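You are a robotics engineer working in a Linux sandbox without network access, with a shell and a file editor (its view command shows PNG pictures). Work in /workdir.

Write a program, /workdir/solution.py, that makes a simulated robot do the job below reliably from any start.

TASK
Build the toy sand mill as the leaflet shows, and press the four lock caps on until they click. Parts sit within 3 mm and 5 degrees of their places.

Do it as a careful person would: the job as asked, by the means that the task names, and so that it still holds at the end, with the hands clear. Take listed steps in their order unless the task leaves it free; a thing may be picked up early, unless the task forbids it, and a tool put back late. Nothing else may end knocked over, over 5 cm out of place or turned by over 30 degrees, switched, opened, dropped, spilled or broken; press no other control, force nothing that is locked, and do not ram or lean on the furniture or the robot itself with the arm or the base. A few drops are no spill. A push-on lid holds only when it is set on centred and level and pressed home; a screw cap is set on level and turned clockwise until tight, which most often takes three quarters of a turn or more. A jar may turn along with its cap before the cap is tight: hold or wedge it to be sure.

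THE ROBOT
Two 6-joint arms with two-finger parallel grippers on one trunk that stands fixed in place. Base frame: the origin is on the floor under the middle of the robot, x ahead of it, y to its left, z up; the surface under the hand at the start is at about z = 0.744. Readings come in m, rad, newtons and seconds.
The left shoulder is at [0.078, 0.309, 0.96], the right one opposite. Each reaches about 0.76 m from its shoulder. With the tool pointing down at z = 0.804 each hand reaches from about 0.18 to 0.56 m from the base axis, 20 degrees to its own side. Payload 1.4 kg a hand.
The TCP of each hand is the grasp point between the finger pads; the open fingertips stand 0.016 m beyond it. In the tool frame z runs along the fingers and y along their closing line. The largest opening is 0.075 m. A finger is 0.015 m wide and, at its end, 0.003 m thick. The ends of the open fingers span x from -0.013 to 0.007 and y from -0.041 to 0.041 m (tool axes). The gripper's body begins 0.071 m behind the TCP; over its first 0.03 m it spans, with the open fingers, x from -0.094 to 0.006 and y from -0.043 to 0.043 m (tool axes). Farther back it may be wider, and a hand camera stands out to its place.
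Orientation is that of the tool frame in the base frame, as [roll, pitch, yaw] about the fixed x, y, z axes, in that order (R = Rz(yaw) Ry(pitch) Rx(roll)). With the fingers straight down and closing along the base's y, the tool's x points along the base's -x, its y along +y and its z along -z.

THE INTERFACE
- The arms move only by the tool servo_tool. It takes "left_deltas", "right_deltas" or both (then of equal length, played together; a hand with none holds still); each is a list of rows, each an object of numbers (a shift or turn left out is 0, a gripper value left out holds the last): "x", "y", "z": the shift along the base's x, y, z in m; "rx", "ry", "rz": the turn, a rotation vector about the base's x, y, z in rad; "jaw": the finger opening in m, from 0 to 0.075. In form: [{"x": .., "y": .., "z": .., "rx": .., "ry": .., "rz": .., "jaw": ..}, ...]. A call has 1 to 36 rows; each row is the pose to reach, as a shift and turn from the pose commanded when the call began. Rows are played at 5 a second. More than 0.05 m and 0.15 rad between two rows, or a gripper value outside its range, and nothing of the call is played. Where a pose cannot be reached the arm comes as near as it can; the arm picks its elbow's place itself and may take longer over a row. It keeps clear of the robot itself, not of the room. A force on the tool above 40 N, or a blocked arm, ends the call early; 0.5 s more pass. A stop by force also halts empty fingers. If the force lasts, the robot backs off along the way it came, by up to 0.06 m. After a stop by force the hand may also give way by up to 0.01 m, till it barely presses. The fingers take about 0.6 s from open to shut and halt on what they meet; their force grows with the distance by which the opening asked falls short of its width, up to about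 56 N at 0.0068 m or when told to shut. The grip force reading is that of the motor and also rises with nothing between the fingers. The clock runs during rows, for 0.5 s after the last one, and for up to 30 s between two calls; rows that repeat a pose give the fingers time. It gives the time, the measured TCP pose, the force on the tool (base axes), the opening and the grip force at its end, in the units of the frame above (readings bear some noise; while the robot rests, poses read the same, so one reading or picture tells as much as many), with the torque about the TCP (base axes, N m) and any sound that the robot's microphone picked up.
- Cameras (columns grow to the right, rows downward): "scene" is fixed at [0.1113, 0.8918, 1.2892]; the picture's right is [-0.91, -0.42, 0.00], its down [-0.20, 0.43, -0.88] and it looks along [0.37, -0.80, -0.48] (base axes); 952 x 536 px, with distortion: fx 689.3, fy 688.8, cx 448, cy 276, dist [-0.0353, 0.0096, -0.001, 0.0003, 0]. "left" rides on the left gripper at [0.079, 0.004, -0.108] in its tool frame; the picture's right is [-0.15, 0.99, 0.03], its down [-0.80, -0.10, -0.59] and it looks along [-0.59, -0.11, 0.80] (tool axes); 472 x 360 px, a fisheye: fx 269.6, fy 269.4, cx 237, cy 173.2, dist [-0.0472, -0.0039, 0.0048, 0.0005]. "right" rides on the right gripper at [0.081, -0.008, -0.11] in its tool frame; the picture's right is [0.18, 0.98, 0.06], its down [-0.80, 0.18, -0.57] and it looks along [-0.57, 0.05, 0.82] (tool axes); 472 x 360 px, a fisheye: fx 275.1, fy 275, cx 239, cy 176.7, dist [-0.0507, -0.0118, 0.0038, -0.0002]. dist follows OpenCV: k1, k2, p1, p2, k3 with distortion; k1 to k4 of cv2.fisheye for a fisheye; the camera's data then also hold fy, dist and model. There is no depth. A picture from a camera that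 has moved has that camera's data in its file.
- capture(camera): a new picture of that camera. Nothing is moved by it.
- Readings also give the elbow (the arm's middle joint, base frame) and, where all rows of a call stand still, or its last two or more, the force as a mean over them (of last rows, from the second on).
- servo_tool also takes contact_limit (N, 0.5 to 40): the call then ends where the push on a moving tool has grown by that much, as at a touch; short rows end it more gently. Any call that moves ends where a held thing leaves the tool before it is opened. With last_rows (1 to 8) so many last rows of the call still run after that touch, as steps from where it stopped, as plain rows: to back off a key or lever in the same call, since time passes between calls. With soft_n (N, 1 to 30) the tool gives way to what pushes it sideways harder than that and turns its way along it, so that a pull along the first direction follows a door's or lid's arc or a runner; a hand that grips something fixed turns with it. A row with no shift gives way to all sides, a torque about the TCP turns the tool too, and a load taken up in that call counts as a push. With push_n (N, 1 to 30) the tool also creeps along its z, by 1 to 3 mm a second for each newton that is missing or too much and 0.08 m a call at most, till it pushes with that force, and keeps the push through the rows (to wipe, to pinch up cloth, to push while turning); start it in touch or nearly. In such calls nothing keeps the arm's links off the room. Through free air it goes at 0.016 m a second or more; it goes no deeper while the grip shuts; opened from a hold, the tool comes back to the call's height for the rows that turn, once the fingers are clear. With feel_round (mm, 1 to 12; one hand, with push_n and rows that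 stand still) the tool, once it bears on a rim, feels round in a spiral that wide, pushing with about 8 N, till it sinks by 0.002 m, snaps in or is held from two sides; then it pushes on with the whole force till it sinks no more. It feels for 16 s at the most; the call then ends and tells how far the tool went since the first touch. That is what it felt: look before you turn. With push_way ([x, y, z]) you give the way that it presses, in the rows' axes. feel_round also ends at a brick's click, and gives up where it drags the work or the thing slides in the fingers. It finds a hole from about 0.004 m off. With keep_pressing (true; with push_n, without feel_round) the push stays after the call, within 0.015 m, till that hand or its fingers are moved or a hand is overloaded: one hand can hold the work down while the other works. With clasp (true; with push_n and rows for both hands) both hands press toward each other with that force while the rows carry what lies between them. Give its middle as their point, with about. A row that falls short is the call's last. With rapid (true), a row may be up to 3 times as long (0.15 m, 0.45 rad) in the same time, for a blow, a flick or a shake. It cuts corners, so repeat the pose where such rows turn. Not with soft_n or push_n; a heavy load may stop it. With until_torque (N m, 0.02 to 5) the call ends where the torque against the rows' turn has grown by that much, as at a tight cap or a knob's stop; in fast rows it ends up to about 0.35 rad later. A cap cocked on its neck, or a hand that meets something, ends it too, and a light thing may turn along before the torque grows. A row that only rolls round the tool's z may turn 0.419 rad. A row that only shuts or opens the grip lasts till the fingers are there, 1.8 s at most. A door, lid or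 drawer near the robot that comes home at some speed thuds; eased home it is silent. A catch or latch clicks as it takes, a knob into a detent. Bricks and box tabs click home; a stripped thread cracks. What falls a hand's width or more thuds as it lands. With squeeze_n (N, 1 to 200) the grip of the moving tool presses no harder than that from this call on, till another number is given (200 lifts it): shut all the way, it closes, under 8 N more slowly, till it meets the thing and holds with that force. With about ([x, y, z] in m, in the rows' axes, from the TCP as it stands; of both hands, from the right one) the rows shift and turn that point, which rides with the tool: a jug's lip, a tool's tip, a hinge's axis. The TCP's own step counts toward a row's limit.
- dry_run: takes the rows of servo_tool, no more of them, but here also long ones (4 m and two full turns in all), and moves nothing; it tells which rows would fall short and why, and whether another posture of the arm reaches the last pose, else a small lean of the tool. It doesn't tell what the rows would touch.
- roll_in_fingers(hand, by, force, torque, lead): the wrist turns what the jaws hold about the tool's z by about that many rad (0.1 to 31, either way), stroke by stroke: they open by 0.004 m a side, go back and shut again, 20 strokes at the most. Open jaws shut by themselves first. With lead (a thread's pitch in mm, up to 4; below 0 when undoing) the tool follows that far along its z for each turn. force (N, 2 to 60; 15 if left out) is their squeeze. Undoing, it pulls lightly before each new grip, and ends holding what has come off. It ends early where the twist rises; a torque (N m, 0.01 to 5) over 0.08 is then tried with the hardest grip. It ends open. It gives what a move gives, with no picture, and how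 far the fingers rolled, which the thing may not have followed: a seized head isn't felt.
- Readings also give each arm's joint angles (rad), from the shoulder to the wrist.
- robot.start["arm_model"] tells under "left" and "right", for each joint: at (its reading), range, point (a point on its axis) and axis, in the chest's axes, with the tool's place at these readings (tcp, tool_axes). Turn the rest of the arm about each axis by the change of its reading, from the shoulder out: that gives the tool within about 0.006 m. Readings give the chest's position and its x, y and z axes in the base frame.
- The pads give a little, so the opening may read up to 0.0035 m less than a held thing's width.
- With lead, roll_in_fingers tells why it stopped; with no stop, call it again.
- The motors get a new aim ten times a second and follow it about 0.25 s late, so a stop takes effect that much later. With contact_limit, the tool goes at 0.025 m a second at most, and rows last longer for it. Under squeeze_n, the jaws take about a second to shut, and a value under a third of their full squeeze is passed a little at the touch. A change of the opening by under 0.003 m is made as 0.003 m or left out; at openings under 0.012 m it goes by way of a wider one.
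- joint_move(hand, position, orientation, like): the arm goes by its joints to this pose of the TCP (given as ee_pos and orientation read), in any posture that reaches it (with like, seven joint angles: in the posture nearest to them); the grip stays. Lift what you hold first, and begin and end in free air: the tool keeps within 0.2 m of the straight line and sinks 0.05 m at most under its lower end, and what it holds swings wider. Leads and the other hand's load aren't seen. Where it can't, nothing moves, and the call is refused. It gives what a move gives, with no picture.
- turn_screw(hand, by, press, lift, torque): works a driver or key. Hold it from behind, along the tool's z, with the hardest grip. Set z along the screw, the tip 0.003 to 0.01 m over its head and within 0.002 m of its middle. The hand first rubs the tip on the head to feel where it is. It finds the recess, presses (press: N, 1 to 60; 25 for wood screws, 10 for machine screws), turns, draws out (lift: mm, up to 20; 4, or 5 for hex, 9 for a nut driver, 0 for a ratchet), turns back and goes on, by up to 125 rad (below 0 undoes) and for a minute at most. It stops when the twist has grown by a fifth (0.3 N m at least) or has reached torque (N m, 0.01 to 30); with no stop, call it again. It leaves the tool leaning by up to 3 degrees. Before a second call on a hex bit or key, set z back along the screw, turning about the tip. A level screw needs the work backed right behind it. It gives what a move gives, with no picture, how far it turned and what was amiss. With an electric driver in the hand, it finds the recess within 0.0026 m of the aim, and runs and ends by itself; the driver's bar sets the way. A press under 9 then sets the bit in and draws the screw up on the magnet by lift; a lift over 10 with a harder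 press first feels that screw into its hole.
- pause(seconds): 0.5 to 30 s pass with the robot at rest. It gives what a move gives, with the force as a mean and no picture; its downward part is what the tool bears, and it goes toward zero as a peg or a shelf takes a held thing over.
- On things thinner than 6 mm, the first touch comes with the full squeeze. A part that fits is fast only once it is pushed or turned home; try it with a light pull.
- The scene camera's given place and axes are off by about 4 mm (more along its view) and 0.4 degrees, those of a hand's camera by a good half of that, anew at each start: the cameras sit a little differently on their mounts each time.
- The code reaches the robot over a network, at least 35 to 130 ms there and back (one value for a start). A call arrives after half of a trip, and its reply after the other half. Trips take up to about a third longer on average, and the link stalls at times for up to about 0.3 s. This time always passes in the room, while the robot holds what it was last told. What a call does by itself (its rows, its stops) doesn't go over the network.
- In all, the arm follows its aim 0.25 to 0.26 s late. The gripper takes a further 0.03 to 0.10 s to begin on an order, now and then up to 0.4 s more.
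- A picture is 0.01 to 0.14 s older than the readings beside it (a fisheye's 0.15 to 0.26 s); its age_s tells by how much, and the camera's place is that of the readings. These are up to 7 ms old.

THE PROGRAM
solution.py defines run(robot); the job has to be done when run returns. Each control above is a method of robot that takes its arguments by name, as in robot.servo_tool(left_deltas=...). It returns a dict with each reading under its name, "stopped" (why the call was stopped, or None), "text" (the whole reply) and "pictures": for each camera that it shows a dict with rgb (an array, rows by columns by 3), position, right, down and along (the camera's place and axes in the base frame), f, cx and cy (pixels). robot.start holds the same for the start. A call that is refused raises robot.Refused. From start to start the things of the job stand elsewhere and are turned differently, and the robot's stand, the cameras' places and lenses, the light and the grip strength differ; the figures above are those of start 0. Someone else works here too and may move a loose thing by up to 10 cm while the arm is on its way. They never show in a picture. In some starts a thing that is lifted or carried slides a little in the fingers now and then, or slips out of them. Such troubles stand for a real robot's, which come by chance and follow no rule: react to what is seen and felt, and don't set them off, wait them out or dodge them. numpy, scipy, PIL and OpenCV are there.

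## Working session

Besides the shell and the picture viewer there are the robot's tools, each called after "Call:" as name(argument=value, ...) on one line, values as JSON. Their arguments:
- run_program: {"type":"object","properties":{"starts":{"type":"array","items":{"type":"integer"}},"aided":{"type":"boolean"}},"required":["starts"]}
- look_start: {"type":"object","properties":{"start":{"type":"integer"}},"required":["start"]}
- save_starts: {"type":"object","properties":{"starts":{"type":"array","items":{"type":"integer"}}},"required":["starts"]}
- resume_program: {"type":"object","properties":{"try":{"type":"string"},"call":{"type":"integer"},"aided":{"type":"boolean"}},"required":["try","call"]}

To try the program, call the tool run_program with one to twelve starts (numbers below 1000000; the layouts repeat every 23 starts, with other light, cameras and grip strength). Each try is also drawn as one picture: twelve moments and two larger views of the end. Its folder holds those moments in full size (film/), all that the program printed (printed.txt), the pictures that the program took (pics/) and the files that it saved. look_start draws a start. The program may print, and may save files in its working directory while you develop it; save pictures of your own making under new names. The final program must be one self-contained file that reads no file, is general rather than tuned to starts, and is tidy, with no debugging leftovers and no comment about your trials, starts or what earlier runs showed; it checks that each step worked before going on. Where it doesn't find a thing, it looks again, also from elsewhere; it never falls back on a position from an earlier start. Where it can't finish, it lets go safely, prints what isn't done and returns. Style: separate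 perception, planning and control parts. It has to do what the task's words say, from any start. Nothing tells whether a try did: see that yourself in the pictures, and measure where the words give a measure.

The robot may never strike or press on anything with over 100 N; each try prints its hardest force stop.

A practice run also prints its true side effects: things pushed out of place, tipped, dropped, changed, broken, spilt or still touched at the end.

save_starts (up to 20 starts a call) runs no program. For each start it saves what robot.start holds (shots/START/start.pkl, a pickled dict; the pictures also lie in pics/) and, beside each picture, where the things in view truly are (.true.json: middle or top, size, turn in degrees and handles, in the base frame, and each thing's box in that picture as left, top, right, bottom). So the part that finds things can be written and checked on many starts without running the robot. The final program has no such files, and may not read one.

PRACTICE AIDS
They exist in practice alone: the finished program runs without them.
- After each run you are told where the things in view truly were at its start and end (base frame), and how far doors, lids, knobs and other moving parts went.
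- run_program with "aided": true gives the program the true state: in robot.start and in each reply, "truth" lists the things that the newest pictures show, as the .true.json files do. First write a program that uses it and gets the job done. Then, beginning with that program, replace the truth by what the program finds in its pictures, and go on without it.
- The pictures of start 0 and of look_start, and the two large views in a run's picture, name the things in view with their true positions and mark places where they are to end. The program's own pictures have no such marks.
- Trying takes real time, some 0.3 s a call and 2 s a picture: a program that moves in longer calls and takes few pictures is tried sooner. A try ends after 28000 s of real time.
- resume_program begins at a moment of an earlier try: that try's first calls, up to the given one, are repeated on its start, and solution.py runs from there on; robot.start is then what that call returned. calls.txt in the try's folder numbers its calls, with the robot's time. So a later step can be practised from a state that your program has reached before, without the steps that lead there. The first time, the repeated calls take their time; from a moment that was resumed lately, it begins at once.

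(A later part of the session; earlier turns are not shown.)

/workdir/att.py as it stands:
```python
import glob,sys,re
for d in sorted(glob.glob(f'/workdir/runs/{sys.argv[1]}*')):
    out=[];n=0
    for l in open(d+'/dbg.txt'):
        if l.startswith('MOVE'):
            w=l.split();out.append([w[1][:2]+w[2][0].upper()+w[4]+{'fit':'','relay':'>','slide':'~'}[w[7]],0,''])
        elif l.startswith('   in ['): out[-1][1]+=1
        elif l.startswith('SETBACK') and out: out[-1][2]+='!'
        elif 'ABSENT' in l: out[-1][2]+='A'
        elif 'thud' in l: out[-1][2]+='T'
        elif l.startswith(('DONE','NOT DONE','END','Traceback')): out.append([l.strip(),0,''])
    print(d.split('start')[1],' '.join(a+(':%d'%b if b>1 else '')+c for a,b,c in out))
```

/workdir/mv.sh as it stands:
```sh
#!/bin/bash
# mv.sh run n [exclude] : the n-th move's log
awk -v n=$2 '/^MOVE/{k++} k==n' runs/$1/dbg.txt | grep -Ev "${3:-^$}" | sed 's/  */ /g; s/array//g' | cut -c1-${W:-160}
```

Call:
run_program(starts=[40,63,39,31,34,23,24,25], aided=true)

```text
start 40: the program ran to its end; ended at 747 s after 380 calls; force stops 0; side effects: none; picture: runs/013_start40/film.png
truly, at the start (base frame, m): mill base middle [0.476, 0.057, 0.761], turned -162.0 degrees; short side frame middle [0.65, 0.143, 0.782], turned -3.0 degrees; short side frame middle [0.632, 0.206, 0.782], turned 12.0 degrees; big paddle wheel middle [0.476, -0.134, 0.782], turned 117.0 degrees; tall side frame middle [0.441, 0.264, 0.796], turned -118.0 degrees; tall side frame middle [0.623, 0.317, 0.796], turned -48.0 degrees; small paddle wheel middle [0.544, 0.447, 0.773], turned -26.0 degrees; top deck middle [0.666, 0.009, 0.759], turned -43.0 degrees; sand hopper middle [0.649, -0.235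, 0.775], turned 5.0 degrees; hopper sieve middle [0.4, -0.371, 0.76], turned -68.0 degrees; lock cap middle [0.371, -0.245, 0.756], turned 31.0 degrees; lock cap middle [0.456, -0.229, 0.756], turned 177.0 degrees; lock cap middle [0.529, -0.391, 0.756], turned 65.0 degrees; lock cap middle [0.759, -0.116, 0.756], turned 163.0 degrees
truly, at the end (base frame, m): mill base middle [0.476, 0.058, 0.761], turned -161.0 degrees; short side frame middle [0.487, 0.026, 0.793], turned 19.0 degrees; short side frame middle [0.465, 0.09, 0.793], turned 19.0 degrees; big paddle wheel middle [0.476, 0.058, 0.8], turned -161.0 degrees; tall side frame middle [0.465, 0.09, 0.862], turned -161.0 degrees; tall side frame middle [0.487, 0.026, 0.862], turned -161.0 degrees; small paddle wheel middle [0.476, 0.057, 0.865], turned 18.0 degrees; top deck middle [0.475, 0.058, 0.905], turned 18.0 degrees; sand hopper middle [0.476, 0.058, 0.928], turned 41.0 degrees; hopper sieve middle [0.476, 0.058, 0.959], turned -50.0 degrees; lock cap middle [0.501, 0.102, 0.909], turned 51.0 degrees; lock cap middle [0.451, 0.014, 0.909], turned 176.0 degrees; lock cap middle [0.522, 0.038, 0.909], turned 94.0 degrees; lock cap middle [0.43, 0.078, 0.909], turned 174.0 degrees
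The sand mill is built, and all four caps clicked.

start 63: the program ran to its end; ended at 855 s after 471 calls; force stops 0; side effects: none; picture: runs/013_start63/film.png
truly, at the start (base frame, m): mill base middle [0.476, 0.057, 0.761], turned -162.0 degrees; short side frame middle [0.65, 0.143, 0.782], turned -3.0 degrees; short side frame middle [0.632, 0.206, 0.782], turned 12.0 degrees; big paddle wheel middle [0.476, -0.134, 0.782], turned 117.0 degrees; tall side frame middle [0.441, 0.264, 0.796], turned -118.0 degrees; tall side frame middle [0.623, 0.317, 0.796], turned -48.0 degrees; small paddle wheel middle [0.544, 0.447, 0.773], turned -26.0 degrees; top deck middle [0.666, 0.009, 0.759], turned -43.0 degrees; sand hopper middle [0.649, -0.235, 0.775], turned 5.0 degrees; hopper sieve middle [0.4, -0.371, 0.76], turned -68.0 degrees; lock cap middle [0.371, -0.245, 0.756], turned 31.0 degrees; lock cap middle [0.456, -0.229, 0.756], turned 177.0 degrees; lock cap middle [0.529, -0.391, 0.756], turned 65.0 degrees; lock cap middle [0.759, -0.116, 0.756], turned 163.0 degrees
truly, at the end (base frame, m): mill base middle [0.476, 0.058, 0.761], turned -162.0 degrees; short side frame middle [0.486, 0.025, 0.793], turned 18.0 degrees; short side frame middle [0.466, 0.09, 0.793], turned 18.0 degrees; big paddle wheel middle [0.477, 0.057, 0.8], turned -162.0 degrees; tall side frame middle [0.465, 0.09, 0.862], turned -162.0 degrees; tall side frame middle [0.486, 0.025, 0.862], turned -162.0 degrees; small paddle wheel middle [0.476, 0.057, 0.865], turned 17.0 degrees; top deck middle [0.476, 0.058, 0.905], turned 18.0 degrees; sand hopper middle [0.476, 0.058, 0.928], turned 17.0 degrees; hopper sieve middle [0.476, 0.057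, 0.959], turned -46.0 degrees; lock cap middle [0.501, 0.101, 0.909], turned 112.0 degrees; lock cap middle [0.45, 0.014, 0.909], turned -160.0 degrees; lock cap middle [0.522, 0.036, 0.909], turned 95.0 degrees; lock cap middle [0.43, 0.078, 0.909], turned -176.0 degrees
Setback: stopped in row 7 (right hand): the held thing left the tool; the commanded pose is now the measured one
Setback: the hopper sieve isn't where it was
The sand mill is built, and all four caps clicked.

start 39: the program ran to its end; ended at 1010 s after 576 calls; force stops 0; side effects: none; picture: runs/013_start39/film.png
truly, at the start (base frame, m): mill base middle [0.59, -0.016, 0.743], turned -114.0 degrees; short side frame middle [0.439, 0.279, 0.764], turned 5.0 degrees; short side frame middle [0.473, 0.179, 0.764], turned 105.0 degrees; big paddle wheel middle [0.421, -0.126, 0.764], turned 122.0 degrees; tall side frame middle [0.558, 0.363, 0.778], turned 5.0 degrees; tall side frame middle [0.536, 0.202, 0.778], turned -75.0 degrees; small paddle wheel middle [0.443, 0.387, 0.755], turned 113.0 degrees; top deck middle [0.786, -0.198, 0.741], turned 108.0 degrees; sand hopper middle [0.627, -0.297, 0.757], turned 162.0 degrees; hopper sieve middle [0.381, -0.312, 0.742], turned 173.0 degrees; lock cap middle [0.47, -0.193, 0.739], turned -55.0 degrees; lock cap middle [0.622, -0.181, 0.739], turned 30.0 degrees; lock cap middle [0.447, -0.265, 0.739], turned 43.0 degrees; lock cap middle [0.563, -0.337, 0.739], turned -135.0 degrees
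truly, at the end (base frame, m): mill base middle [0.562, -0.027, 0.743], turned -130.0 degrees; short side frame middle [0.536, -0.006, 0.775], turned 50.0 degrees; short side frame middle [0.587, -0.049, 0.775], turned -130.0 degrees; big paddle wheel middle [0.563, -0.028, 0.782], turned -131.0 degrees; tall side frame middle [0.587, -0.049, 0.844], turned -131.0 degrees; tall side frame middle [0.536, -0.006, 0.844], turned -131.0 degrees; small paddle wheel middle [0.562, -0.027, 0.846], turned -130.0 degrees; top deck middle [0.561, -0.028, 0.887], turned 50.0 degrees; sand hopper middle [0.562, -0.027, 0.909], turned -173.0 degrees; hopper sieve middle [0.562, -0.028, 0.94], turned 140.0 degrees; lock cap middle [0.612, -0.021, 0.89], turned -59.0 degrees; lock cap middle [0.561, 0.023, 0.89], turned 51.0 degrees; lock cap middle [0.512, -0.034, 0.89], turned 75.0 degrees
The sand mill is built, and all four caps clicked.

start 31: the program ran to its end; ended at 763 s after 417 calls; force stops 0; side effects: none; picture: runs/013_start31/film.png
truly, at the start (base frame, m): mill base middle [0.428, 0.09, 0.754], turned -2.0 degrees; short side frame middle [0.636, 0.181, 0.777], turned 100.0 degrees; short side frame middle [0.375, 0.262, 0.777], turned -66.0 degrees; big paddle wheel middle [0.745, -0.225, 0.776], turned 143.0 degrees; tall side frame middle [0.455, 0.246, 0.791], turned -86.0 degrees; tall side frame middle [0.317, 0.291, 0.791], turned 83.0 degrees; small paddle wheel middle [0.649, 0.004, 0.767], turned 94.0 degrees; top deck middle [0.542, -0.085, 0.752], turned 4.0 degrees; sand hopper middle [0.541, 0.401, 0.769], turned 125.0 degrees; hopper sieve middle [0.697, -0.37, 0.753], turned 78.0 degrees; lock cap middle [0.456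, -0.331, 0.75], turned 24.0 degrees; lock cap middle [0.409, -0.231, 0.75], turned -149.0 degrees; lock cap middle [0.398, -0.054, 0.75], turned -36.0 degrees; lock cap middle [0.4, -0.288, 0.75], turned -147.0 degrees
truly, at the end (base frame, m): mill base middle [0.428, 0.09, 0.754], turned -2.0 degrees; short side frame middle [0.426, 0.055, 0.788], turned 178.0 degrees; short side frame middle [0.429, 0.125, 0.788], turned -2.0 degrees; big paddle wheel middle [0.427, 0.09, 0.795], turned 177.0 degrees; tall side frame middle [0.429, 0.125, 0.86], turned -2.0 degrees; tall side frame middle [0.426, 0.055, 0.86], turned -2.0 degrees; small paddle wheel middle [0.428, 0.091, 0.862], turned 177.0 degrees; top deck middle [0.427, 0.09, 0.904], turned -2.0 degrees; sand hopper middle [0.427, 0.091, 0.928], turned 84.0 degrees; hopper sieve middle [0.428, 0.091, 0.96], turned 128.0 degrees; lock cap middle [0.465, 0.054, 0.908], turned 89.0 degrees; lock cap middle [0.39, 0.127, 0.908], turned -109.0 degrees; lock cap middle [0.468, 0.124, 0.908], turned 10.0 degrees; lock cap middle [0.387, 0.056, 0.908], turned -113.0 degrees
The sand mill is built, and all four caps clicked.

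start 34: the program ran to its end; ended at 838 s after 322 calls; force stops 0; side effects: mill short0 on the floor; mill short1 on the floor; mill tall1 on the floor; picture: runs/013_start34/film.png
truly, at the start (base frame, m): mill base middle [0.573, -0.35, 0.747], turned 10.0 degrees; short side frame middle [0.703, -0.172, 0.769], turned 57.0 degrees; short side frame middle [0.816, -0.24, 0.769], turned -115.0 degrees; big paddle wheel middle [0.743, -0.038, 0.769], turned -169.0 degrees; tall side frame middle [0.482, -0.071, 0.784], turned -1.0 degrees; tall side frame middle [0.657, -0.144, 0.784], turned 53.0 degrees; small paddle wheel middle [0.407, -0.724, 0.76], turned 29.0 degrees; top deck middle [0.465, -0.519, 0.745], turned 108.0 degrees; sand hopper middle [0.35, -0.355, 0.762], turned -115.0 degrees; hopper sieve middle [0.297, -0.49, 0.746], turned -14.0 degrees; lock cap middle [0.469, -0.174, 0.743], turned 92.0 degrees; lock cap middle [0.374, -0.633, 0.743], turned 107.0 degrees; lock cap middle [0.326, -0.201, 0.743], turned 1.0 degrees; lock cap middle [0.416, -0.303, 0.743], turned -138.0 degrees
truly, at the end (base frame, m): mill base middle [0.573, -0.35, 0.747], turned 10.0 degrees; short side frame middle [0.499, 0.492, 0.004], turned 118.0 degrees; big paddle wheel middle [0.743, -0.038, 0.769], turned -169.0 degrees; tall side frame middle [0.482, -0.071, 0.784], turned -1.0 degrees; small paddle wheel middle [0.407, -0.724, 0.76], turned 29.0 degrees; top deck middle [0.465, -0.519, 0.745], turned 108.0 degrees; sand hopper middle [0.35, -0.355, 0.762], turned -115.0 degrees; hopper sieve middle [0.297, -0.49, 0.746], turned -14.0 degrees; lock cap middle [0.469, -0.174, 0.743], turned 92.0 degrees; lock cap middle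 [0.374, -0.633, 0.743], turned 107.0 degrees; lock cap middle [0.326, -0.201, 0.743], turned 1.0 degrees; lock cap middle [0.416, -0.303, 0.743], turned -138.0 degrees
Setback: the tall side frame isn't where it was
Setback: the short side frame isn't where it was
Setback: the short side frame isn't where it was
Setback: no way is seen to fit a short side frame
Setback: no way is seen to fit a short side frame
Setback: no way is seen to fit a short side frame
Setback: no way is seen to fit a short side frame
Setback: no way is seen to fit a short side frame
Setback: no way is seen to fit a short side frame
Setback: no way is seen to fit a short side frame
Not fitted: short side frame, short side frame, big paddle wheel, tall side frame, tall side frame, small paddle wheel, top deck, lock cap, lock cap, lock cap, lock cap, sand hopper, hopper sieve

start 23: the program ran to its end; ended at 792 s after 428 calls; force stops 0; side effects: none; picture: runs/013_start23/film.png
truly, at the start (base frame, m): mill base middle [0.445, 0.115, 0.756], turned 86.0 degrees; short side frame middle [0.636, 0.216, 0.778], turned -39.0 degrees; short side frame middle [0.557, 0.429, 0.778], turned -177.0 degrees; big paddle wheel middle [0.702, -0.279, 0.778], turned 176.0 degrees; tall side frame middle [0.481, 0.292, 0.793], turned -94.0 degrees; tall side frame middle [0.552, 0.32, 0.793], turned -105.0 degrees; small paddle wheel middle [0.325, 0.208, 0.769], turned 13.0 degrees; top deck middle [0.515, -0.144, 0.755], turned -50.0 degrees; sand hopper middle [0.347, 0.348, 0.771], turned 26.0 degrees; hopper sieve middle [0.485, -0.26, 0.755], turned -42.0 degrees; lock cap middle [0.365, -0.206, 0.752], turned 38.0 degrees; lock cap middle [0.385, -0.132, 0.752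], turned -153.0 degrees; lock cap middle [0.603, -0.322, 0.752], turned 87.0 degrees; lock cap middle [0.347, 0.054, 0.752], turned 90.0 degrees
truly, at the end (base frame, m): mill base middle [0.444, 0.114, 0.756], turned 85.0 degrees; short side frame middle [0.479, 0.111, 0.79], turned -95.0 degrees; short side frame middle [0.41, 0.117, 0.79], turned 85.0 degrees; big paddle wheel middle [0.444, 0.114, 0.796], turned -95.0 degrees; tall side frame middle [0.479, 0.111, 0.86], turned 85.0 degrees; tall side frame middle [0.41, 0.117, 0.86], turned 85.0 degrees; small paddle wheel middle [0.445, 0.114, 0.862], turned -96.0 degrees; top deck middle [0.444, 0.115, 0.904], turned -95.0 degrees; sand hopper middle [0.445, 0.115, 0.927], turned 22.0 degrees; hopper sieve middle [0.446, 0.115, 0.961], turned -17.0 degrees; lock cap middle [0.475, 0.073, 0.907], turned 3.0 degrees; lock cap middle [0.407, 0.079, 0.907], turned -136.0 degrees; lock cap middle [0.413, 0.155, 0.907], turned 134.0 degrees; lock cap middle [0.482, 0.149, 0.907], turned 22.0 degrees
Setback: the big paddle wheel has moved
Setback: the hopper sieve isn't where it was
The sand mill is built, and all four caps clicked.

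start 24: the program ran to its end; ended at 783 s after 472 calls; force stops 0; side effects: none; picture: runs/013_start24/film.png
truly, at the start (base frame, m): mill base middle [0.482, -0.018, 0.75], turned 172.0 degrees; short side frame middle [0.517, 0.129, 0.772], turned -113.0 degrees; short side frame middle [0.581, 0.14, 0.772], turned -97.0 degrees; big paddle wheel middle [0.64, -0.13, 0.772], turned 72.0 degrees; tall side frame middle [0.492, 0.388, 0.787], turned -108.0 degrees; tall side frame middle [0.458, 0.2, 0.787], turned -56.0 degrees; small paddle wheel middle [0.702, 0.321, 0.763], turned 114.0 degrees; top deck middle [0.399, -0.439, 0.749], turned -56.0 degrees; sand hopper middle [0.713, -0.493, 0.765], turned -105.0 degrees; hopper sieve middle [0.407, -0.312, 0.75], turned 137.0 degrees; lock cap middle [0.356, -0.277, 0.746], turned -159.0 degrees; lock cap middle [0.533, -0.157, 0.746], turned -63.0 degrees; lock cap middle [0.512, -0.434, 0.746], turned -87.0 degrees; lock cap middle [0.546, -0.294, 0.746], turned -46.0 degrees
truly, at the end (base frame, m): mill base middle [0.483, -0.018, 0.75], turned 172.0 degrees; short side frame middle [0.478, -0.052, 0.784], turned 172.0 degrees; short side frame middle [0.488, 0.016, 0.784], turned 172.0 degrees; big paddle wheel middle [0.483, -0.016, 0.79], turned -8.0 degrees; tall side frame middle [0.479, -0.051, 0.853], turned 172.0 degrees; tall side frame middle [0.487, 0.016, 0.853], turned -7.0 degrees; small paddle wheel middle [0.483, -0.017, 0.856], turned -7.0 degrees; top deck middle [0.483, -0.017, 0.897], turned -8.0 degrees; sand hopper middle [0.483, -0.017, 0.919], turned -56.0 degrees; hopper sieve middle [0.483, -0.017, 0.951], turned -147.0 degrees; lock cap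 middle [0.441, -0.046, 0.9], turned -120.0 degrees; lock cap middle [0.525, 0.011, 0.9], turned -3.0 degrees; lock cap middle [0.516, -0.057, 0.9], turned -15.0 degrees; lock cap middle [0.45, 0.021, 0.9], turned -19.0 degrees
Setback: the fingers don't get to the big paddle wheel
The sand mill is built, and all four caps clicked.
May not sit exactly in place: top deck

start 25: the program ran to its end; ended at 792 s after 500 calls; force stops 0; side effects: none; picture: runs/013_start25/film.png
truly, at the start (base frame, m): mill base middle [0.564, 0.124, 0.748], turned -64.0 degrees; short side frame middle [0.552, 0.365, 0.771], turned 81.0 degrees; short side frame middle [0.658, 0.406, 0.771], turned -107.0 degrees; big paddle wheel middle [0.331, -0.16, 0.771], turned -75.0 degrees; tall side frame middle [0.473, 0.367, 0.785], turned -59.0 degrees; tall side frame middle [0.304, 0.343, 0.785], turned 52.0 degrees; small paddle wheel middle [0.387, 0.201, 0.762], turned -14.0 degrees; top deck middle [0.529, -0.191, 0.747], turned 130.0 degrees; sand hopper middle [0.41, 0.482, 0.763], turned 97.0 degrees; hopper sieve middle [0.364, -0.026, 0.747], turned 163.0 degrees; lock cap middle [0.666, -0.074, 0.744], turned -110.0 degrees; lock cap middle [0.521, -0.096, 0.744], turned -17.0 degrees; lock cap middle [0.394, 0.033, 0.744], turned -109.0 degrees; lock cap middle [0.369, 0.069, 0.744], turned 83.0 degrees
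truly, at the end (base frame, m): mill base middle [0.565, 0.124, 0.748], turned -64.0 degrees; short side frame middle [0.533, 0.109, 0.783], turned -64.0 degrees; short side frame middle [0.596, 0.139, 0.783], turned -64.0 degrees; big paddle wheel middle [0.564, 0.123, 0.789], turned -65.0 degrees; tall side frame middle [0.533, 0.109, 0.854], turned -64.0 degrees; tall side frame middle [0.597, 0.139, 0.854], turned 116.0 degrees; small paddle wheel middle [0.564, 0.123, 0.856], turned -64.0 degrees; top deck middle [0.565, 0.123, 0.899], turned 116.0 degrees; sand hopper middle [0.565, 0.123, 0.922], turned 31.0 degrees; hopper sieve middle [0.564, 0.124, 0.954], turned -164.0 degrees; lock cap middle [0.517, 0.144, 0.902], turned -80.0 degrees; lock cap middle [0.613, 0.104, 0.902], turned 0.0 degrees; lock cap middle [0.55, 0.074, 0.902], turned -91.0 degrees; lock cap middle [0.58, 0.174, 0.902], turned 124.0 degrees
Setback: the short side frame or its seat has shifted
Setback: stopped in row 1 (left hand): the held thing left the tool; the commanded pose is now the measured one
Setback: the tall side frame or its seat has shifted
The sand mill is built, and all four caps clicked.
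```

```bash
cd /workdir; python3 att.py 013; sed -n 14,60p runs/013_start34/dbg.txt | cut -c1-160; W=200 ./mv.sh 013_start23 14;  W=200 ./mv.sh 013_start23 15
```

```text
23 shL20 shL20 biR38! biR30 taL20 taL20 smL10 deR38 caL20 caL30 caL38 caR38:2 hoL20 siR38! siR38 DONE [] [] END wall 942 cpu 57
24 shL30 shL30 biR50>! biR55> biR20:2 taL30 taL20 smL55> smR20 deR30 caR30 caR38 caR30 caR20 hoR50:2 siR30 DONE [] ['top deck'] END wall 877 cpu 52
25 shL10!! shL38 biL30 taL20 taL30! taL30 smL30 deR20> deL30 caL30 caL30 caL38 caR50:2 hoL30 siL30 DONE [] [] END wall 943 cpu 56
31 shL20 shL30> shL20 biR50> biL20 taL20 taL20 smR45> smL10 deR30 caL30 caR30 caR20 caR30 hoL20 siR45 DONE [] [] END wall 757 cpu 53
34 taR38>T! shR45>T! shR72>TT!!!!!!!! NOT DONE ['short side frame', 'short side frame', 'big paddle wheel', 'tall side frame', 'tall side frame', 'small paddle wheel', 'top deck', 'lock cap', 'lock cap', 'lock cap', 'lock cap', 'sand hopper', 'hopper sieve'] [] END wall 647 cpu 150
39 baR30~ deR0~ shL20> shR30 shL20> shR38 biR30 taL30 taL20> taR30:2 smL20> smR30> smR30 deR55> deR38:2 caR30 caR30 caR45 caR38 hoR38 siR38 DONE [] [] END wall 1082 cpu 89
40 caR0~ shL30 shL38 biR30 taL20 taL30 smL20 deR50 caL38 caR30 caR38 caR50 hoR38 siR38 DONE [] [] END wall 814 cpu 56
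63 caR0~ shL30 shL38 biR30 taL20 taL30 smL20 deR50 caL38 caR30 caR38 caR50:2 hoR38! hoR38 siR38! siR38 DONE [] [] END wall 964 cpu 66
missing ['deck'] scale 1.0094
   examined deck [  0.    0.  736.8] True [ 473.5 -521.9  736.8] 1.0
      pic 14 right deck 126/0.00
      pic 15 scene deck 53/0.86
      pic 16 right deck 107/0.74
      pic 17 scene deck 55/0.87
   examined deck [ 473.5 -521.9  736.8] True [ 474.2 -519.2  737.5] 1.0
MOVE tall right tilt 38 width 19 relay cost 4.2 [ 662.8 -141.7  737.4] -> [470.   40.  737.5] call 31 wall 80 cpu 16
      pic 18 right tall 139/0.98
      pic 19 right tall 141/0.95
   seen [ 1.5  1.9  0.8  3.1 -4.8  2.5]
     settle [-0.1  0.5 -1.2 -0.1  3.6  0.2]
     settle [ 0.2  0.1 -1.1  0.4  2.4  0.8]
   gap 17.9 of 18.7
      pic 20 right tall 140/0.95
      pic 21 scene tall 90/0.96
   in hand [  0.9   1.2  -1.6 -18.6   8.9 -16.3] gap 17.9
      !! 44 ['heard: thud']
      regain tall
      pic 22 right tall 109/0.00
SETBACK the tall side frame isn't where it was
      pic 23 right tall 0/0.00
      pic 24 scene tall 0/0.00
      pic 25 right tall 0/0.00
      pic 26 scene tall 0/0.00
   examined tall [471.   40.  737.7] False [471.   40.  737.7] 1.0
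      pic 27 right 
      pic 28 right 
      pic 29 right 
      pic 30 left 
      pic 31 left 
      pic 32 left 
      pic 33 left 
      pic 34 left 
      pic 35 left 
      pic 36 right 
      pic 37 right 
      pic 38 right 
      pic 39 right 
      pic 40 right 
      pic 41 left 
      pic 42 left 
      pic 43 left 
      pic 44 right 
MOVE short right tilt 45 width 19 relay cost 4.1 [ 708.9 -170.   737.9] -> [470.   40.  737.8] call 95 wall 212 cpu 46
      pic 45 right short 144/0.96
      pic 46 right short 133/0.96
MOVE sieve right tilt 38 width 15 fit cost 1.5 [ 487.8 -259.1 745.7] -> [445.5 112.8 946.8] call 355 wall 744 cpu 48
 pic 147 right sieve 90/1.00
 pic 148 right sieve 21/1.00
 seen [ 1.4 0.9 -0.5 -1.5 -1.1 1.4]
 settle [ 0.4 0.8 -0.9 -7.3 2.1 8.9]
 gap 13.7 of 15.5
 pic 149 right sieve 10/0.69
 pic 150 scene sieve 41/1.00
 in hand [ 1. -0.1 -0.4 0.8 1.9 -4. ] gap 14.1
 regain sieve
 pic 151 right sieve 14/0.57 base 8/1.00 hopper 59/0.60
 pic 152 scene sieve 6/0.17 base 59/0.98 hopper 37/0.91
SETBACK the hopper sieve isn't where it was
 pic 153 right sieve 54/1.00
 pic 154 scene sieve 52/1.00
 pic 155 right sieve 53/1.00
 pic 156 scene sieve 52/1.00
 examined sieve [ 487.3 -261.1 745.6] True [ 488.9 -260.5 745.6] 1.0
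MOVE sieve right tilt 38 width 15 fit cost 2.1 [ 488.9 -260.5 745.6] -> [445.6 112.8 946.6] call 379 wall 786 cpu 51
 pic 157 right sieve 92/1.00
 pic 158 right sieve 21/1.00
 seen [ 0.7 1. -0.9 -0.2 0.2 4.5]
 settle [ 0.4 0.8 -1.1 -3.1 0.5 4. ]
 settle [ 0.5 0.7 -1.1 -3.8 0.2 -2.1]
 settle [ 0.4 1.1 -1.1 -6.8 0.2 4.9]
 settle [ 0.8 -0.2 -1.2 -9.4 -0.3 -3.4]
 gap 13.7 of 15.5
 pic 159 right sieve 9/0.44
 pic 160 scene sieve 41/1.00
 in hand [ 0.6 -0. -0.6 0.2 1.9 0.3] gap 13.7
 pic 161 right sieve 16/0.60 base 3/1.00 hopper 61/0.80
 pic 162 scene sieve 4/0.50 base 59/0.98 hopper 36/0.91
 settle [-0.7 0.1 -1.1 8.5 5.6 -9.9]
 pic 163 right sieve 116/1.00 base 0/0.00 hopper 39/0.70
 pic 164 scene sieve 112/1.00 base 59/0.98 hopper 18/0.63
 seen [-1.2 0.9 -1.5 7.6 5.9 -8.9]
 settle [ -0.6 0.1 -1.9 3. 2.4 -14.7]
 pic 165 right sieve 116/1.00 base 0/0.00 hopper 43/0.72
 pic 166 scene sieve 111/1.00 base 59/0.98 hopper 19/0.66
 seen [ -0.7 0.2 -1.5 3.6 2.3 -15. ]
 in [ -0.5 -0. -2.1 10.2 -10.3 -6.2] [-1.7 -0.8 0.2]
 pic 167 right sieve 104/1.00 base 0/0.00 hopper 72/0.00
 pic 168 scene sieve 89/1.00 base 59/0.98 hopper 15/0.65
 seen [ 0.5 -0.5 -1.8 8.5 -9.7 -7.9]
 settle [ 0.7 -0.9 -0.9 11.9 -9.3 -10.7]
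 settle [ 0. 0.1 -1.3 21.3 -3.8 -20.8]
 settle [ -0.4 0.5 -1.2 19.9 -4.3 -17.8]
 settle [ 0.2 -0.3 -1.3 14.4 -7.1 -12.6]
 pic 169 right sieve 97/1.00 base 0/0.00 hopper 71/0.00
 pic 170 scene sieve 75/1.00 base 59/0.98 hopper 19/0.69
 seen [ 1.3 0.1 -0.7 15.5 -8.2 -13.9]
 settle [ 0.8 -0.3 -1. -6.1 -15.1 21.9]
 settle [ 0.6 0.3 -1. 1.7 -11.7 12.1]
 pic 171 right sieve 87/1.00 base 0/0.00 hopper 69/0.00
 pic 172 scene sieve 73/1.00 base 59/1.00 hopper 16/0.66
 seen [ 0.9 0.2 -0.9 1.3 -12.3 10.9]
 pic 173 right sieve 106/1.00 base 0/0.00 hopper 84/0.56
 pic 174 scene sieve 72/1.00 base 59/1.00 hopper 22/0.65
 RESULT [ 1. 0.8 -0.2 2.2 -0.7 1047.2] [1.5 0.3 0. ]
 TRUTH [ 1.2 -1.9 218.7] z [200.5 236.8] yaw 78.0 tilt 8 base [0.444, 0.114, 0.756] 85.0
 pic 175 left base 46/0.98 tall 38/0.96 tall 38/0.97 short 32/0.93 short 28/0.99 hopper 55/0.60 sieve 118/1.00 big 34/0.61 small 10/0.81 deck 70/0.99 cap 16/1.00 cap 0/0.00 cap 24/1.00 cap 26/1.00
 pic 176 scene base 59/1.00 tall 36/0.86 tall 40/0.97 short 18/0.94 short 25/0.96 hopper 20/0.60 sieve 75/1.00 big 41/0.46 small 30/0.67 deck 32/1.00 cap 11/1.00 cap 11/1.00 cap 4/1.00 cap 9/1.00
 pic 177 right base 55/1.00 tall 61/0.96 tall 55/0.81 short 41/0.93 short 38/0.94 hopper 33/0.33 sieve 47/1.00 big 41/0.30 small 29/0.48 deck 48/0.98 cap 23/1.00 cap 25/1.00 cap 13/1.00 cap 1/1.00
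 pic 178 scene base 59/1.00 tall 36/0.97 tall 40/0.97 short 18/1.00 short 25/0.96 hopper 20/0.56 sieve 36/1.00 big 41/0.46 small 30/0.70 deck 32/0.87 cap 11/1.00 cap 11/1.00 cap 4/1.00 cap 9/1.00
 INSPECT gone [] [('short', ([0.1, 0. , 0.2])), ('short', ([0.2, 0.3, 0.3])), ('big', ([0.9, 0.2, 0.2])), ('tall', ([0.3, 0.4, 0.3])), ('tall', ([0.3, 0.3, 0.5])), ('small', ([0.3, 0.2, 0.4])), ('deck
DONE [] []
END wall 942 cpu 57
```

```bash
cd /workdir && ls && wc -l src/*.py && cat mk.sh && cat ed.py
```

```text
__pycache__
att.py
bak
cal.pkl
cal.py
d.sh
dev.py
dims.json
ed.py
g.py
gz.py
kin.pkl
layouts.pkl
lib.py
mk.sh
mv.sh
o1
o2
o3
o4
p.py
pics
plot.py
runs
shots
solution.py
src
st.py
start0
t1.py
t10.py
t11.py
t12.py
t13.py
t14.py
t15.py
t16.py
t17.py
t18.py
t19.py
t2.py
t20.py
t21.py
t22.py
t23.py
t24.py
t25.py
t26.py
t27.py
t28.py
t29.py
t3.py
t30.py
t31.py
t32.py
t33.py
t34.py
t35.py
t36.py
t37.py
t38.py
t39.py
t4.py
t40.py
t41.py
t5.py
t6.py
t7.py
t8.py
t9.py
tools.py
v
   174 src/a_head.py
   188 src/b_shapes.py
    97 src/b_shapes_dev.py
   211 src/c_vis_dev.py
   306 src/c_vision.py
   716 src/d_world.py
    19 src/e0.py
    39 src/e1.py
    27 src/e2.py
    51 src/e3.py
   532 src/e_plan.py
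   164 src/f_control.py
   477 src/g_task.py
     6 src/h_run.py
    36 src/x_dbg.py
    26 src/x_log.py
    14 src/x_run.py
  3083 total
#!/bin/bash
# mk.sh dev-tail : builds a dev solution
cat $(ls src/[a-h]_*.py | grep -v dev) src/x_log.py "$@" > solution.py && python3 -m py_compile solution.py
def sub(path,a,b,n=1):
    path='/workdir/src/'+path
    s=open(path).read();assert s.count(a)>=1,(path,a);assert n==0 or s.count(a)==1,('many',a);open(path,'w').write(s.replace(a,b))
def between(path,a,b,new):
    """Replace from the start of a up to (not including) b; b None = to the end."""
    path='/workdir/src/'+path
    s=open(path).read();i=s.index(a);j=len(s) if b is None else s.index(b,i+1);open(path,'w').write(s[:i]+new+s[j:])
```

```bash
cd /workdir && cat src/a_head.py src/b_shapes.py
```

```text
import os; os.environ["OPENBLAS_NUM_THREADS"] = "1"  # dev
import collections
import functools
import itertools
import math

import cv2
import numpy as np
from scipy import ndimage
from scipy.spatial import ConvexHull, cKDTree
from scipy.spatial.transform import Rotation

# ======================================================================================
# Geometry and arm kinematics
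# ======================================================================================

EX, EY, EZ = np.eye(3)
HANDS = ("left", "right")


def unit(v):
    v = np.asarray(v, float)
    return v / np.maximum(np.linalg.norm(v, axis=-1, keepdims=True), 1e-12)


def rot(vector):
    return cv2.Rodrigues(np.asarray(vector, float))[0]


def rotvec(matrix):
    return Rotation.from_matrix(matrix).as_rotvec()


def pose(position=(0, 0, 0), turn=None):
    T = np.eye(4)
    T[:3, 3] = position
    if turn is not None:
        T[:3, :3] = turn
    return T


def inverse(T):
    return pose(-T[:3, :3].T @ T[:3, 3], T[:3, :3].T)


def apply(T, points):
    return np.asarray(points, float) @ T[:3, :3].T + T[:3, 3]


def shifted(T, shift):
    return pose(T[:3, 3] + shift, T[:3, :3])


def difference(A, B):
    """Shift and turn, in the outer frame's axes, that take pose B to pose A."""
    return np.r_[A[:3, 3] - B[:3, 3], rotvec(A[:3, :3] @ B[:3, :3].T)]


def apart(A, B):
    """The distance between two poses; a turn counts as the way it takes at a part's size."""
    return np.linalg.norm(difference(A, B) * [1, 1, 1, 0.05, 0.05, 0.05])


def moved(T, step):
    return pose(T[:3, 3] + step[:3], rot(step[3:6]) @ T[:3, :3])


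def skew(v):
    return np.array([[0, -v[2], v[1]], [v[2], 0, -v[0]], [-v[1], v[0], 0]])


def adjoint(T):
    """Takes a twist (velocity at the origin, turn) from the pose's frame to the outer frame."""
    A = np.zeros((6, 6))
    A[:3, :3] = A[3:, 3:] = T[:3, :3]
    A[:3, 3:] = skew(T[:3, 3]) @ T[:3, :3]
    return A


def turning(a, b):
    """The shortest turn that takes direction a to direction b."""
    axis = np.cross(a, b)
    return rot(unit(axis) * math.atan2(np.linalg.norm(axis), np.dot(a, b)))


def read_pose(reply, hand):
    return pose(reply[hand + "_ee_pos"], Rotation.from_euler("xyz", reply[hand + "_orientation"]).as_matrix())


def heading(T):
    return math.atan2(T[1, 0], T[0, 0])


def wrap(angle, period=2 * math.pi):
    return (angle + period / 2) % period - period / 2


class Kinematics:
    """Closed-form model of one arm. Joints: yaw, shoulder, elbow, wrist pitch, wrist swing, roll."""

    OFFSET, UPPER, FORE, FORE_BEND, WRIST = 0.02, 0.264, 0.2523, -0.24, 0.0743
    TCP = np.array([0.044, 0.0, 0.166])
    LOW = np.array([-1.9, -1.0, 0.36, -1.535, -1.535, -2.059])
    HIGH = np.array([1.9, 2.059, 2.9, 1.535, 1.535, 2.059])

    def __init__(self, hand, start):
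        self.hand = hand
        axis_point = start["arm_model"][hand]["point"][0]
        self.origin = np.array([axis_point[0], axis_point[1], round(start["chest position"][2], 3)])

    def joints(self, reply):
        """The joint angles that fit both the joint readings and the finer reading of the tool's pose."""
        q, s = reply[self.hand + "_joint angles"], -1 if self.hand == "left" else 1
        q = np.array([s * q[0], q[1], q[3], q[4], s * (q[5] - math.pi / 2), s * q[6]])
        weights = np.array([12, 12, 12, 2, 2, 2])
        J, error = self.jacobian(q) * weights[:, None], difference(read_pose(reply, self.hand), self.forward(q))
        return q + np.linalg.solve(J.T @ J + np.eye(6), J.T @ (error * weights))

    def chain(self, q):
        """Tool pose, and a point on and the direction of each joint's axis."""
        yaw = rot(EZ * q[0])
        out, side = yaw[:, 0], yaw[:, 1]
        along = lambda angle: out * math.sin(angle) + EZ * math.cos(angle)
        shoulder = self.origin + self.OFFSET * out
        elbow = shoulder + self.UPPER * along(q[1])
        wrist = elbow + self.FORE * along(q[1] + q[2] + self.FORE_BEND)
        pitch = q[1] + q[2] + q[3]
        centre = wrist + self.WRIST * along(pitch)
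        pitched = yaw @ rot(EY * pitch)
        tool = pitched @ rot(EX * q[4]) @ rot(EZ * q[5])
        points = np.array([self.origin, shoulder, elbow, wrist, centre, centre])
        axes = np.array([EZ, side, side, side, pitched[:, 0], tool[:, 2]])
        return pose(centre + tool @ self.TCP, tool), points, axes

    def forward(self, q):
        return self.chain(q)[0]

    def jacobian(self, q, point=(0, 0, 0)):
        """Slopes of the shift of a point on the tool, and of the tool's turn."""
        T, points, axes = self.chain(q)
        return np.vstack([np.cross(axes, apply(T, point) - points).T, axes.T])

    def inverse(self, T):
        """Joint angles for one tool pose or a stack of them. Beyond reach the elbow is at its limit."""
        R = T[..., :3, :3]
        x, y, z = np.moveaxis(T[..., :3, 3] - R @ self.TCP - self.origin, -1, 0)
        yaw = np.arctan2(y, x)
        cos, sin = np.cos(yaw)[..., None], np.sin(yaw)[..., None]
        out, side = cos * R[..., 0, :] + sin * R[..., 1, :], cos * R[..., 1, :] - sin * R[..., 0, :]
        swing, roll = -np.arcsin(np.clip(side[..., 2], -1, 1)), np.arctan2(side[..., 0], side[..., 1])
        pitch = np.arctan2(out[..., 2], R[..., 2, 2]) % (2 * math.pi)
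        r, h = np.hypot(x, y) - self.OFFSET - self.WRIST * np.sin(pitch), z - self.WRIST * np.cos(pitch)
        cos_bend = (r * r + h * h - self.UPPER ** 2 - self.FORE ** 2) / (2 * self.UPPER * self.FORE)
        bend = np.arccos(np.clip(cos_bend, -1, math.cos(self.LOW[2] + self.FORE_BEND)))
        shoulder = np.arctan2(r, h) - np.arctan2(self.FORE * np.sin(bend), self.UPPER + self.FORE * np.cos(bend))
        elbow = bend - self.FORE_BEND
        return np.stack([yaw, shoulder, elbow, pitch - shoulder - elbow, swing, roll], -1)

    def slack(self, q):
        """Distance in rad to the nearest joint limit."""
        return np.minimum(q - self.LOW, self.HIGH - q).min(-1)

    def nearest(self, T, margin=0.05):
        """Joint angles that put the tool at this pose, leaning it as little as the joints' limits ask for."""
        side = unit(np.cross(EZ, T[:3, 3] - self.origin))
        q, lean = self.inverse(T), 0.0
        for step in (0.03, 0.001) if self.slack(q) < margin else ():
            leans = np.array(sorted(lean + step * np.arange(-30, 31), key=abs))
            poses = np.tile(T, (len(leans), 1, 1))
            poses[:, :3, :3] = Rotation.from_rotvec(np.outer(leans, side)).as_matrix() @ T[:3, :3]
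            options = self.inverse(poses)
            best = np.minimum(self.slack(options), margin).argmax()
            q, lean = options[best], leans[best]
        return np.clip(q, self.LOW, self.HIGH)


# ======================================================================================
# Shapes of the parts and of the robot (mm; the kit's true scale is measured at run time)
# ======================================================================================

PIN_X, PIN_Y, PIN_RADIUS, PIN_HEIGHT = 38.27, 34.45, 4.88, 13.5
PLATE_HEIGHT, POST_RADIUS = 11.3, 9.27
POST_HEIGHT = {"short": 55.6, "tall": 83.7}
BAR_TOP = {"short": 37.0, "tall": 47.5}
PADDLE_RADIUS, DRUM_RADIUS = {"big": 36.1, "small": 26.6}, {"big": 29.55, "small": 20.5}
DRUM_HALF, AXLE_RADIUS = 16.15, 3.9
DECK_THICKNESS, DECK_SINK, COLLAR_RADIUS, COLLAR_TOP = 5.0, 1.3, 23.6, 21.0
HOPPER_RADIUS, HOPPER_WALL, HOPPER_HEIGHT, LEDGE_HEIGHT = 35.8, 2.0, 52.6, 46.2
SPOUT_RADIUS, SPOUT_HEIGHT = 18.5, 10.2
SIEVE_RADIUS, KNOB_RADIUS, KNOB_TOP, CAP_RADIUS, CAP_HEIGHT = 32.67, 7.8, 22.4, 9.08, 15.2
TIP_LENGTH, TIP_HALF = 16.5, 6.5
BEAM_FRONT, BEAM_HALF, BEAM_FOOT, BEAM_TOP = 160, 440, 780, 860
KIT = {"base": 1, "tall": 2, "short": 2, "hopper": 1, "sieve": 1, "big": 1, "small": 1, "deck": 1, "cap": 4}
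NAMES = {"base": "mill base", "short": "short side frame", "tall": "tall side frame", "big": "big paddle wheel",
         "small": "small paddle wheel", "deck": "top deck", "cap": "lock cap", "hopper": "sand hopper",
         "sieve": "hopper sieve"}
FRAMES, WHEELS, ROUND = ("short", "tall"), ("big", "small"), ("cap", "hopper", "sieve")
LEANS = {kind: np.radians(angles) for kind, angles in {
    "base": [0], "short": [0, 90], "tall": [0, 90], "big": [0, 44], "small": [0, 35], "deck": [0], "cap": [0, 90],
    "hopper": [0, 68, 180], "sieve": [0, 142]}.items()}
CORNERS = [(1, 1), (1, -1), (-1, -1), (-1, 1)]
MM = 0.001


def lean_of(kind, T):
    """How far a part at this pose leans from the way it stands in the mill."""
    return math.asin(min(abs(T[2, 1]), 1)) if kind in WHEELS else math.acos(np.clip(T[2, 2], -1, 1))


def symmetries(kind):
    count = 24 if kind in ROUND else 2
    return np.array([pose(turn=rot(EZ * 2 * math.pi * k / count)) for k in range(count)])


class Piece:
    """A convex solid, given by its corners."""

    def __init__(self, corners, edged):
        self.corners = np.asarray(corners, float) * MM
        self.centre = (self.corners.min(0) + self.corners.max(0)) / 2
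        self.radius = np.linalg.norm(self.corners - self.centre, axis=1).max()
        self.planes = np.unique(ConvexHull(self.corners).equations.round(7), axis=0)
        self.edged = edged

    def distance(self, points):
        return (points @ self.planes[:, :3].T + self.planes[:, 3]).max(1)


class Shape:
    """A union of convex pieces. Pictures are searched for the outlines of the edged pieces and for the marks:
    level loops, each with the depth of the wall below it."""

    def __init__(self, edged=(), plain=(), marks=()):
        self.pieces = [Piece(p, True) for p in edged] + [Piece(p, False) for p in plain]
        self.marks = [(loop * MM, wall * MM) for loop, wall in marks]
        self.corners = np.vstack([p.corners for p in self.pieces])
        self.low, self.high = self.corners.min(0), self.corners.max(0)
        self.centre = (self.low + self.high) / 2
        self.radius = np.linalg.norm(self.corners - self.centre, axis=1).max()

    def distance(self, points):
        return np.min([piece.distance(points) for piece in self.pieces], axis=0)

    @functools.lru_cache(maxsize=None)
    def spread(self, count, depth):
        """Well spread points that lie at least that deep inside."""
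        points = np.random.default_rng(0).uniform(self.low, self.high, (12000, 3))
        points = np.vstack([points, self.corners])
        distance = self.distance(points)
        points = points[distance <= max(-depth, 0.6 * distance.min()) + 1e-6]
        gaps, chosen = np.linalg.norm(points - self.centre, axis=1) + 0.01, []
        for _ in range(count):
            chosen.append(points[gaps.argmax()])
            gaps = np.minimum(gaps, np.linalg.norm(points - chosen[-1], axis=1))
        return np.array(chosen)

    def skin(self):
        """Points on the surface, about 4 mm apart."""
        points = [self.corners]
        for piece in self.pieces:
            for triangle in piece.corners[ConvexHull(piece.corners).simplices]:
                n = int(np.linalg.norm(triangle - triangle[[1, 2, 0]], axis=1).max() / 0.004) + 1
                points.append(np.array([(i, j, n - i - j) for i in range(n + 1) for j in range(n + 1 - i)]) @ triangle / n)
        points = np.vstack(points)
        points = points[self.distance(points) > -0.0003]
        return points[np.unique((points / 0.004).round(), axis=0, return_index=True)[1]]


def circle(radius, count, x=0.0, y=0.0):
    angle = np.arange(count) * 2 * math.pi / count
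    radius = radius * (1 + (math.pi / count) ** 2 / 3)
    return np.c_[x + radius * np.cos(angle), y + radius * np.sin(angle)]


def level(outline, z):
    return np.c_[outline, np.full(len(outline), float(z))]


def lathe(profile, count, x=0.0, y=0.0):
    return np.vstack([level(circle(r, count, x, y), z) for r, z in profile])


def domed(radius, foot, top, fillet):
    return [(radius, foot)] + [(radius - fillet * (1 - math.cos(a)), top - fillet * (1 - math.sin(a)))
                               for a in np.radians([0, 30, 60, 90])]


def box(x, y, z):
    return np.array(list(itertools.product(x, y, z)), float)


def pin(x, y, foot):
    return lathe(domed(PIN_RADIUS, foot, foot + PIN_HEIGHT, 3.25), 12, x, y)


def base_shape():
    def rim(inset, z):
        angle = np.radians(np.arange(0, 91, 11.25))
        corner = np.c_[61.6 + (29 - inset) * np.cos(angle), 33.9 + (29 - inset) * np.sin(angle)]
        return level(np.vstack([corner * signs for signs in CORNERS]), z)
    plate = np.vstack([rim(1.35, 0), rim(0, 1.2), rim(0, PLATE_HEIGHT - 1.75), rim(1.75, PLATE_HEIGHT)])
    return Shape([plate] + [pin(i * PIN_X, j * PIN_Y, PLATE_HEIGHT) for i, j in CORNERS])


def frame_shape(kind):
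    top, bar = POST_HEIGHT[kind], BAR_TOP[kind]
    horn = [(4.65, 0), (4.65, 7.2), (7.2, 11.8), (12.6, 11.8), (18.9, 0)]
    pieces = [box((-31, 31), (-4.75, 4.75), (bar - 14.9, bar))]
    for side in (1, -1):
        pieces += [lathe([(POST_RADIUS, 0), (POST_RADIUS, top - 1.6), (POST_RADIUS - 1.6, top)], 20, side * PIN_X),
                   pin(side * PIN_X, 0, top),
                   np.array([(side * x, y, bar + z) for y in (-4.75, 4.75) for x, z in horn])]
    return Shape(pieces)


def wheel_shape(kind):
    rollers = [(DRUM_RADIUS[kind], DRUM_HALF, 28), (6.55, 28.25, 14), (AXLE_RADIUS, 44.75, 12)]
    paddle = box((-PADDLE_RADIUS[kind], PADDLE_RADIUS[kind]), (-DRUM_HALF, DRUM_HALF), (-1.4, 1.4))
    return Shape([lathe([(r, -half), (r, half)], count)[:, [0, 2, 1]] for r, half, count in rollers]
                 + [paddle @ rot(EY * math.radians(22.5 + 45 * k)).T for k in range(4)])


def deck_shape():
    holes = [(level(circle(4.53, 14, i * PIN_X, j * PIN_Y), DECK_THICKNESS), 0) for i, j in CORNERS]
    edge = level(np.array(CORNERS) * [52.2, 48.14], DECK_THICKNESS)
    return Shape(plain=[np.vstack([edge, edge * [1, 1, 0]]),
                        lathe([(COLLAR_RADIUS, DECK_THICKNESS), (COLLAR_RADIUS, COLLAR_TOP)], 28)],
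                 marks=holes + [(edge, DECK_THICKNESS)])


def hopper_shape():
    outer, inner = circle(HOPPER_RADIUS, 24), circle(HOPPER_RADIUS - HOPPER_WALL, 24)
    sectors = [np.vstack([outer[[k - 1, k]], inner[[k - 1, k]]]) for k in range(24)]
    rim = [np.vstack([level(sector, 43.5), level(sector, HOPPER_HEIGHT)]) for sector in sectors]
    funnel = lathe([(20.5, SPOUT_HEIGHT), (HOPPER_RADIUS - 0.2, 43.5), (HOPPER_RADIUS - 0.2, LEDGE_HEIGHT)], 24)
    return Shape(rim + [lathe([(SPOUT_RADIUS, 0), (SPOUT_RADIUS, SPOUT_HEIGHT)], 24)], [funnel])


def finger_shape(side):
    """In tool axes, with the pad's face at y = 0."""
    tip = [(5.9, -0.1, 16.5), (5.9, 2.8, 16.5), (-7.2, -0.1, 16.5), (-7.2, 2.8, 16.5), (5.55, 8.1, -12),
           (5.55, 1.4, -55), (5.55, 15, -55), (-50, 1.4, -35), (-50, 12, -35), (-50, 1.4, -55), (-50, 15, -55)]
    root = [(5.5, 8, -12), (-20, 8, -12), (5.5, 27, -50), (5.5, 27, -58), (5.5, 1, -58), (-50, 1, -35),
            (-95, 1, -52), (-95, 1, -58), (-95, 25, -58), (-95, 25, -52)]
    return Shape([np.array(tip) * [1, side, 1]], [np.array(root) * [1, side, 1]])


SHAPES = {
    "base": base_shape(), "deck": deck_shape(), "hopper": hopper_shape(),
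    "short": frame_shape("short"), "tall": frame_shape("tall"),
    "big": wheel_shape("big"), "small": wheel_shape("small"),
    "sieve": Shape([lathe([(SIEVE_RADIUS, 0), (SIEVE_RADIUS, 2.3)], 32),
                    lathe([(KNOB_RADIUS, 2.3), (KNOB_RADIUS, KNOB_TOP - 1.5), (KNOB_RADIUS - 1.5, KNOB_TOP)], 16)]),
    "cap": Shape([lathe(domed(CAP_RADIUS, 0, CAP_HEIGHT, 4.0), 20)]),
    "finger+": finger_shape(1), "finger-": finger_shape(-1),
    "palm": Shape(plain=[box((-94, 7), (-46, 46), (-86, -55)), lathe([(32, -86), (32, -200)], 10, -44)]),
    "bracket": Shape(plain=[box((-15, 75), (-12, 12), (-128, -114)), box((70, 100), (-22, 22), (-136, -105))]),
    "link": Shape(plain=[lathe([(45, -30), (45, 290)], 8)]),
    "wrist": Shape(plain=[lathe([(48, -40), (48, 105)], 8)]),
    "beam": Shape(plain=[box((0, BEAM_FRONT + 6), (-BEAM_HALF, BEAM_HALF), (BEAM_FOOT, BEAM_TOP + 4))]),
}
```

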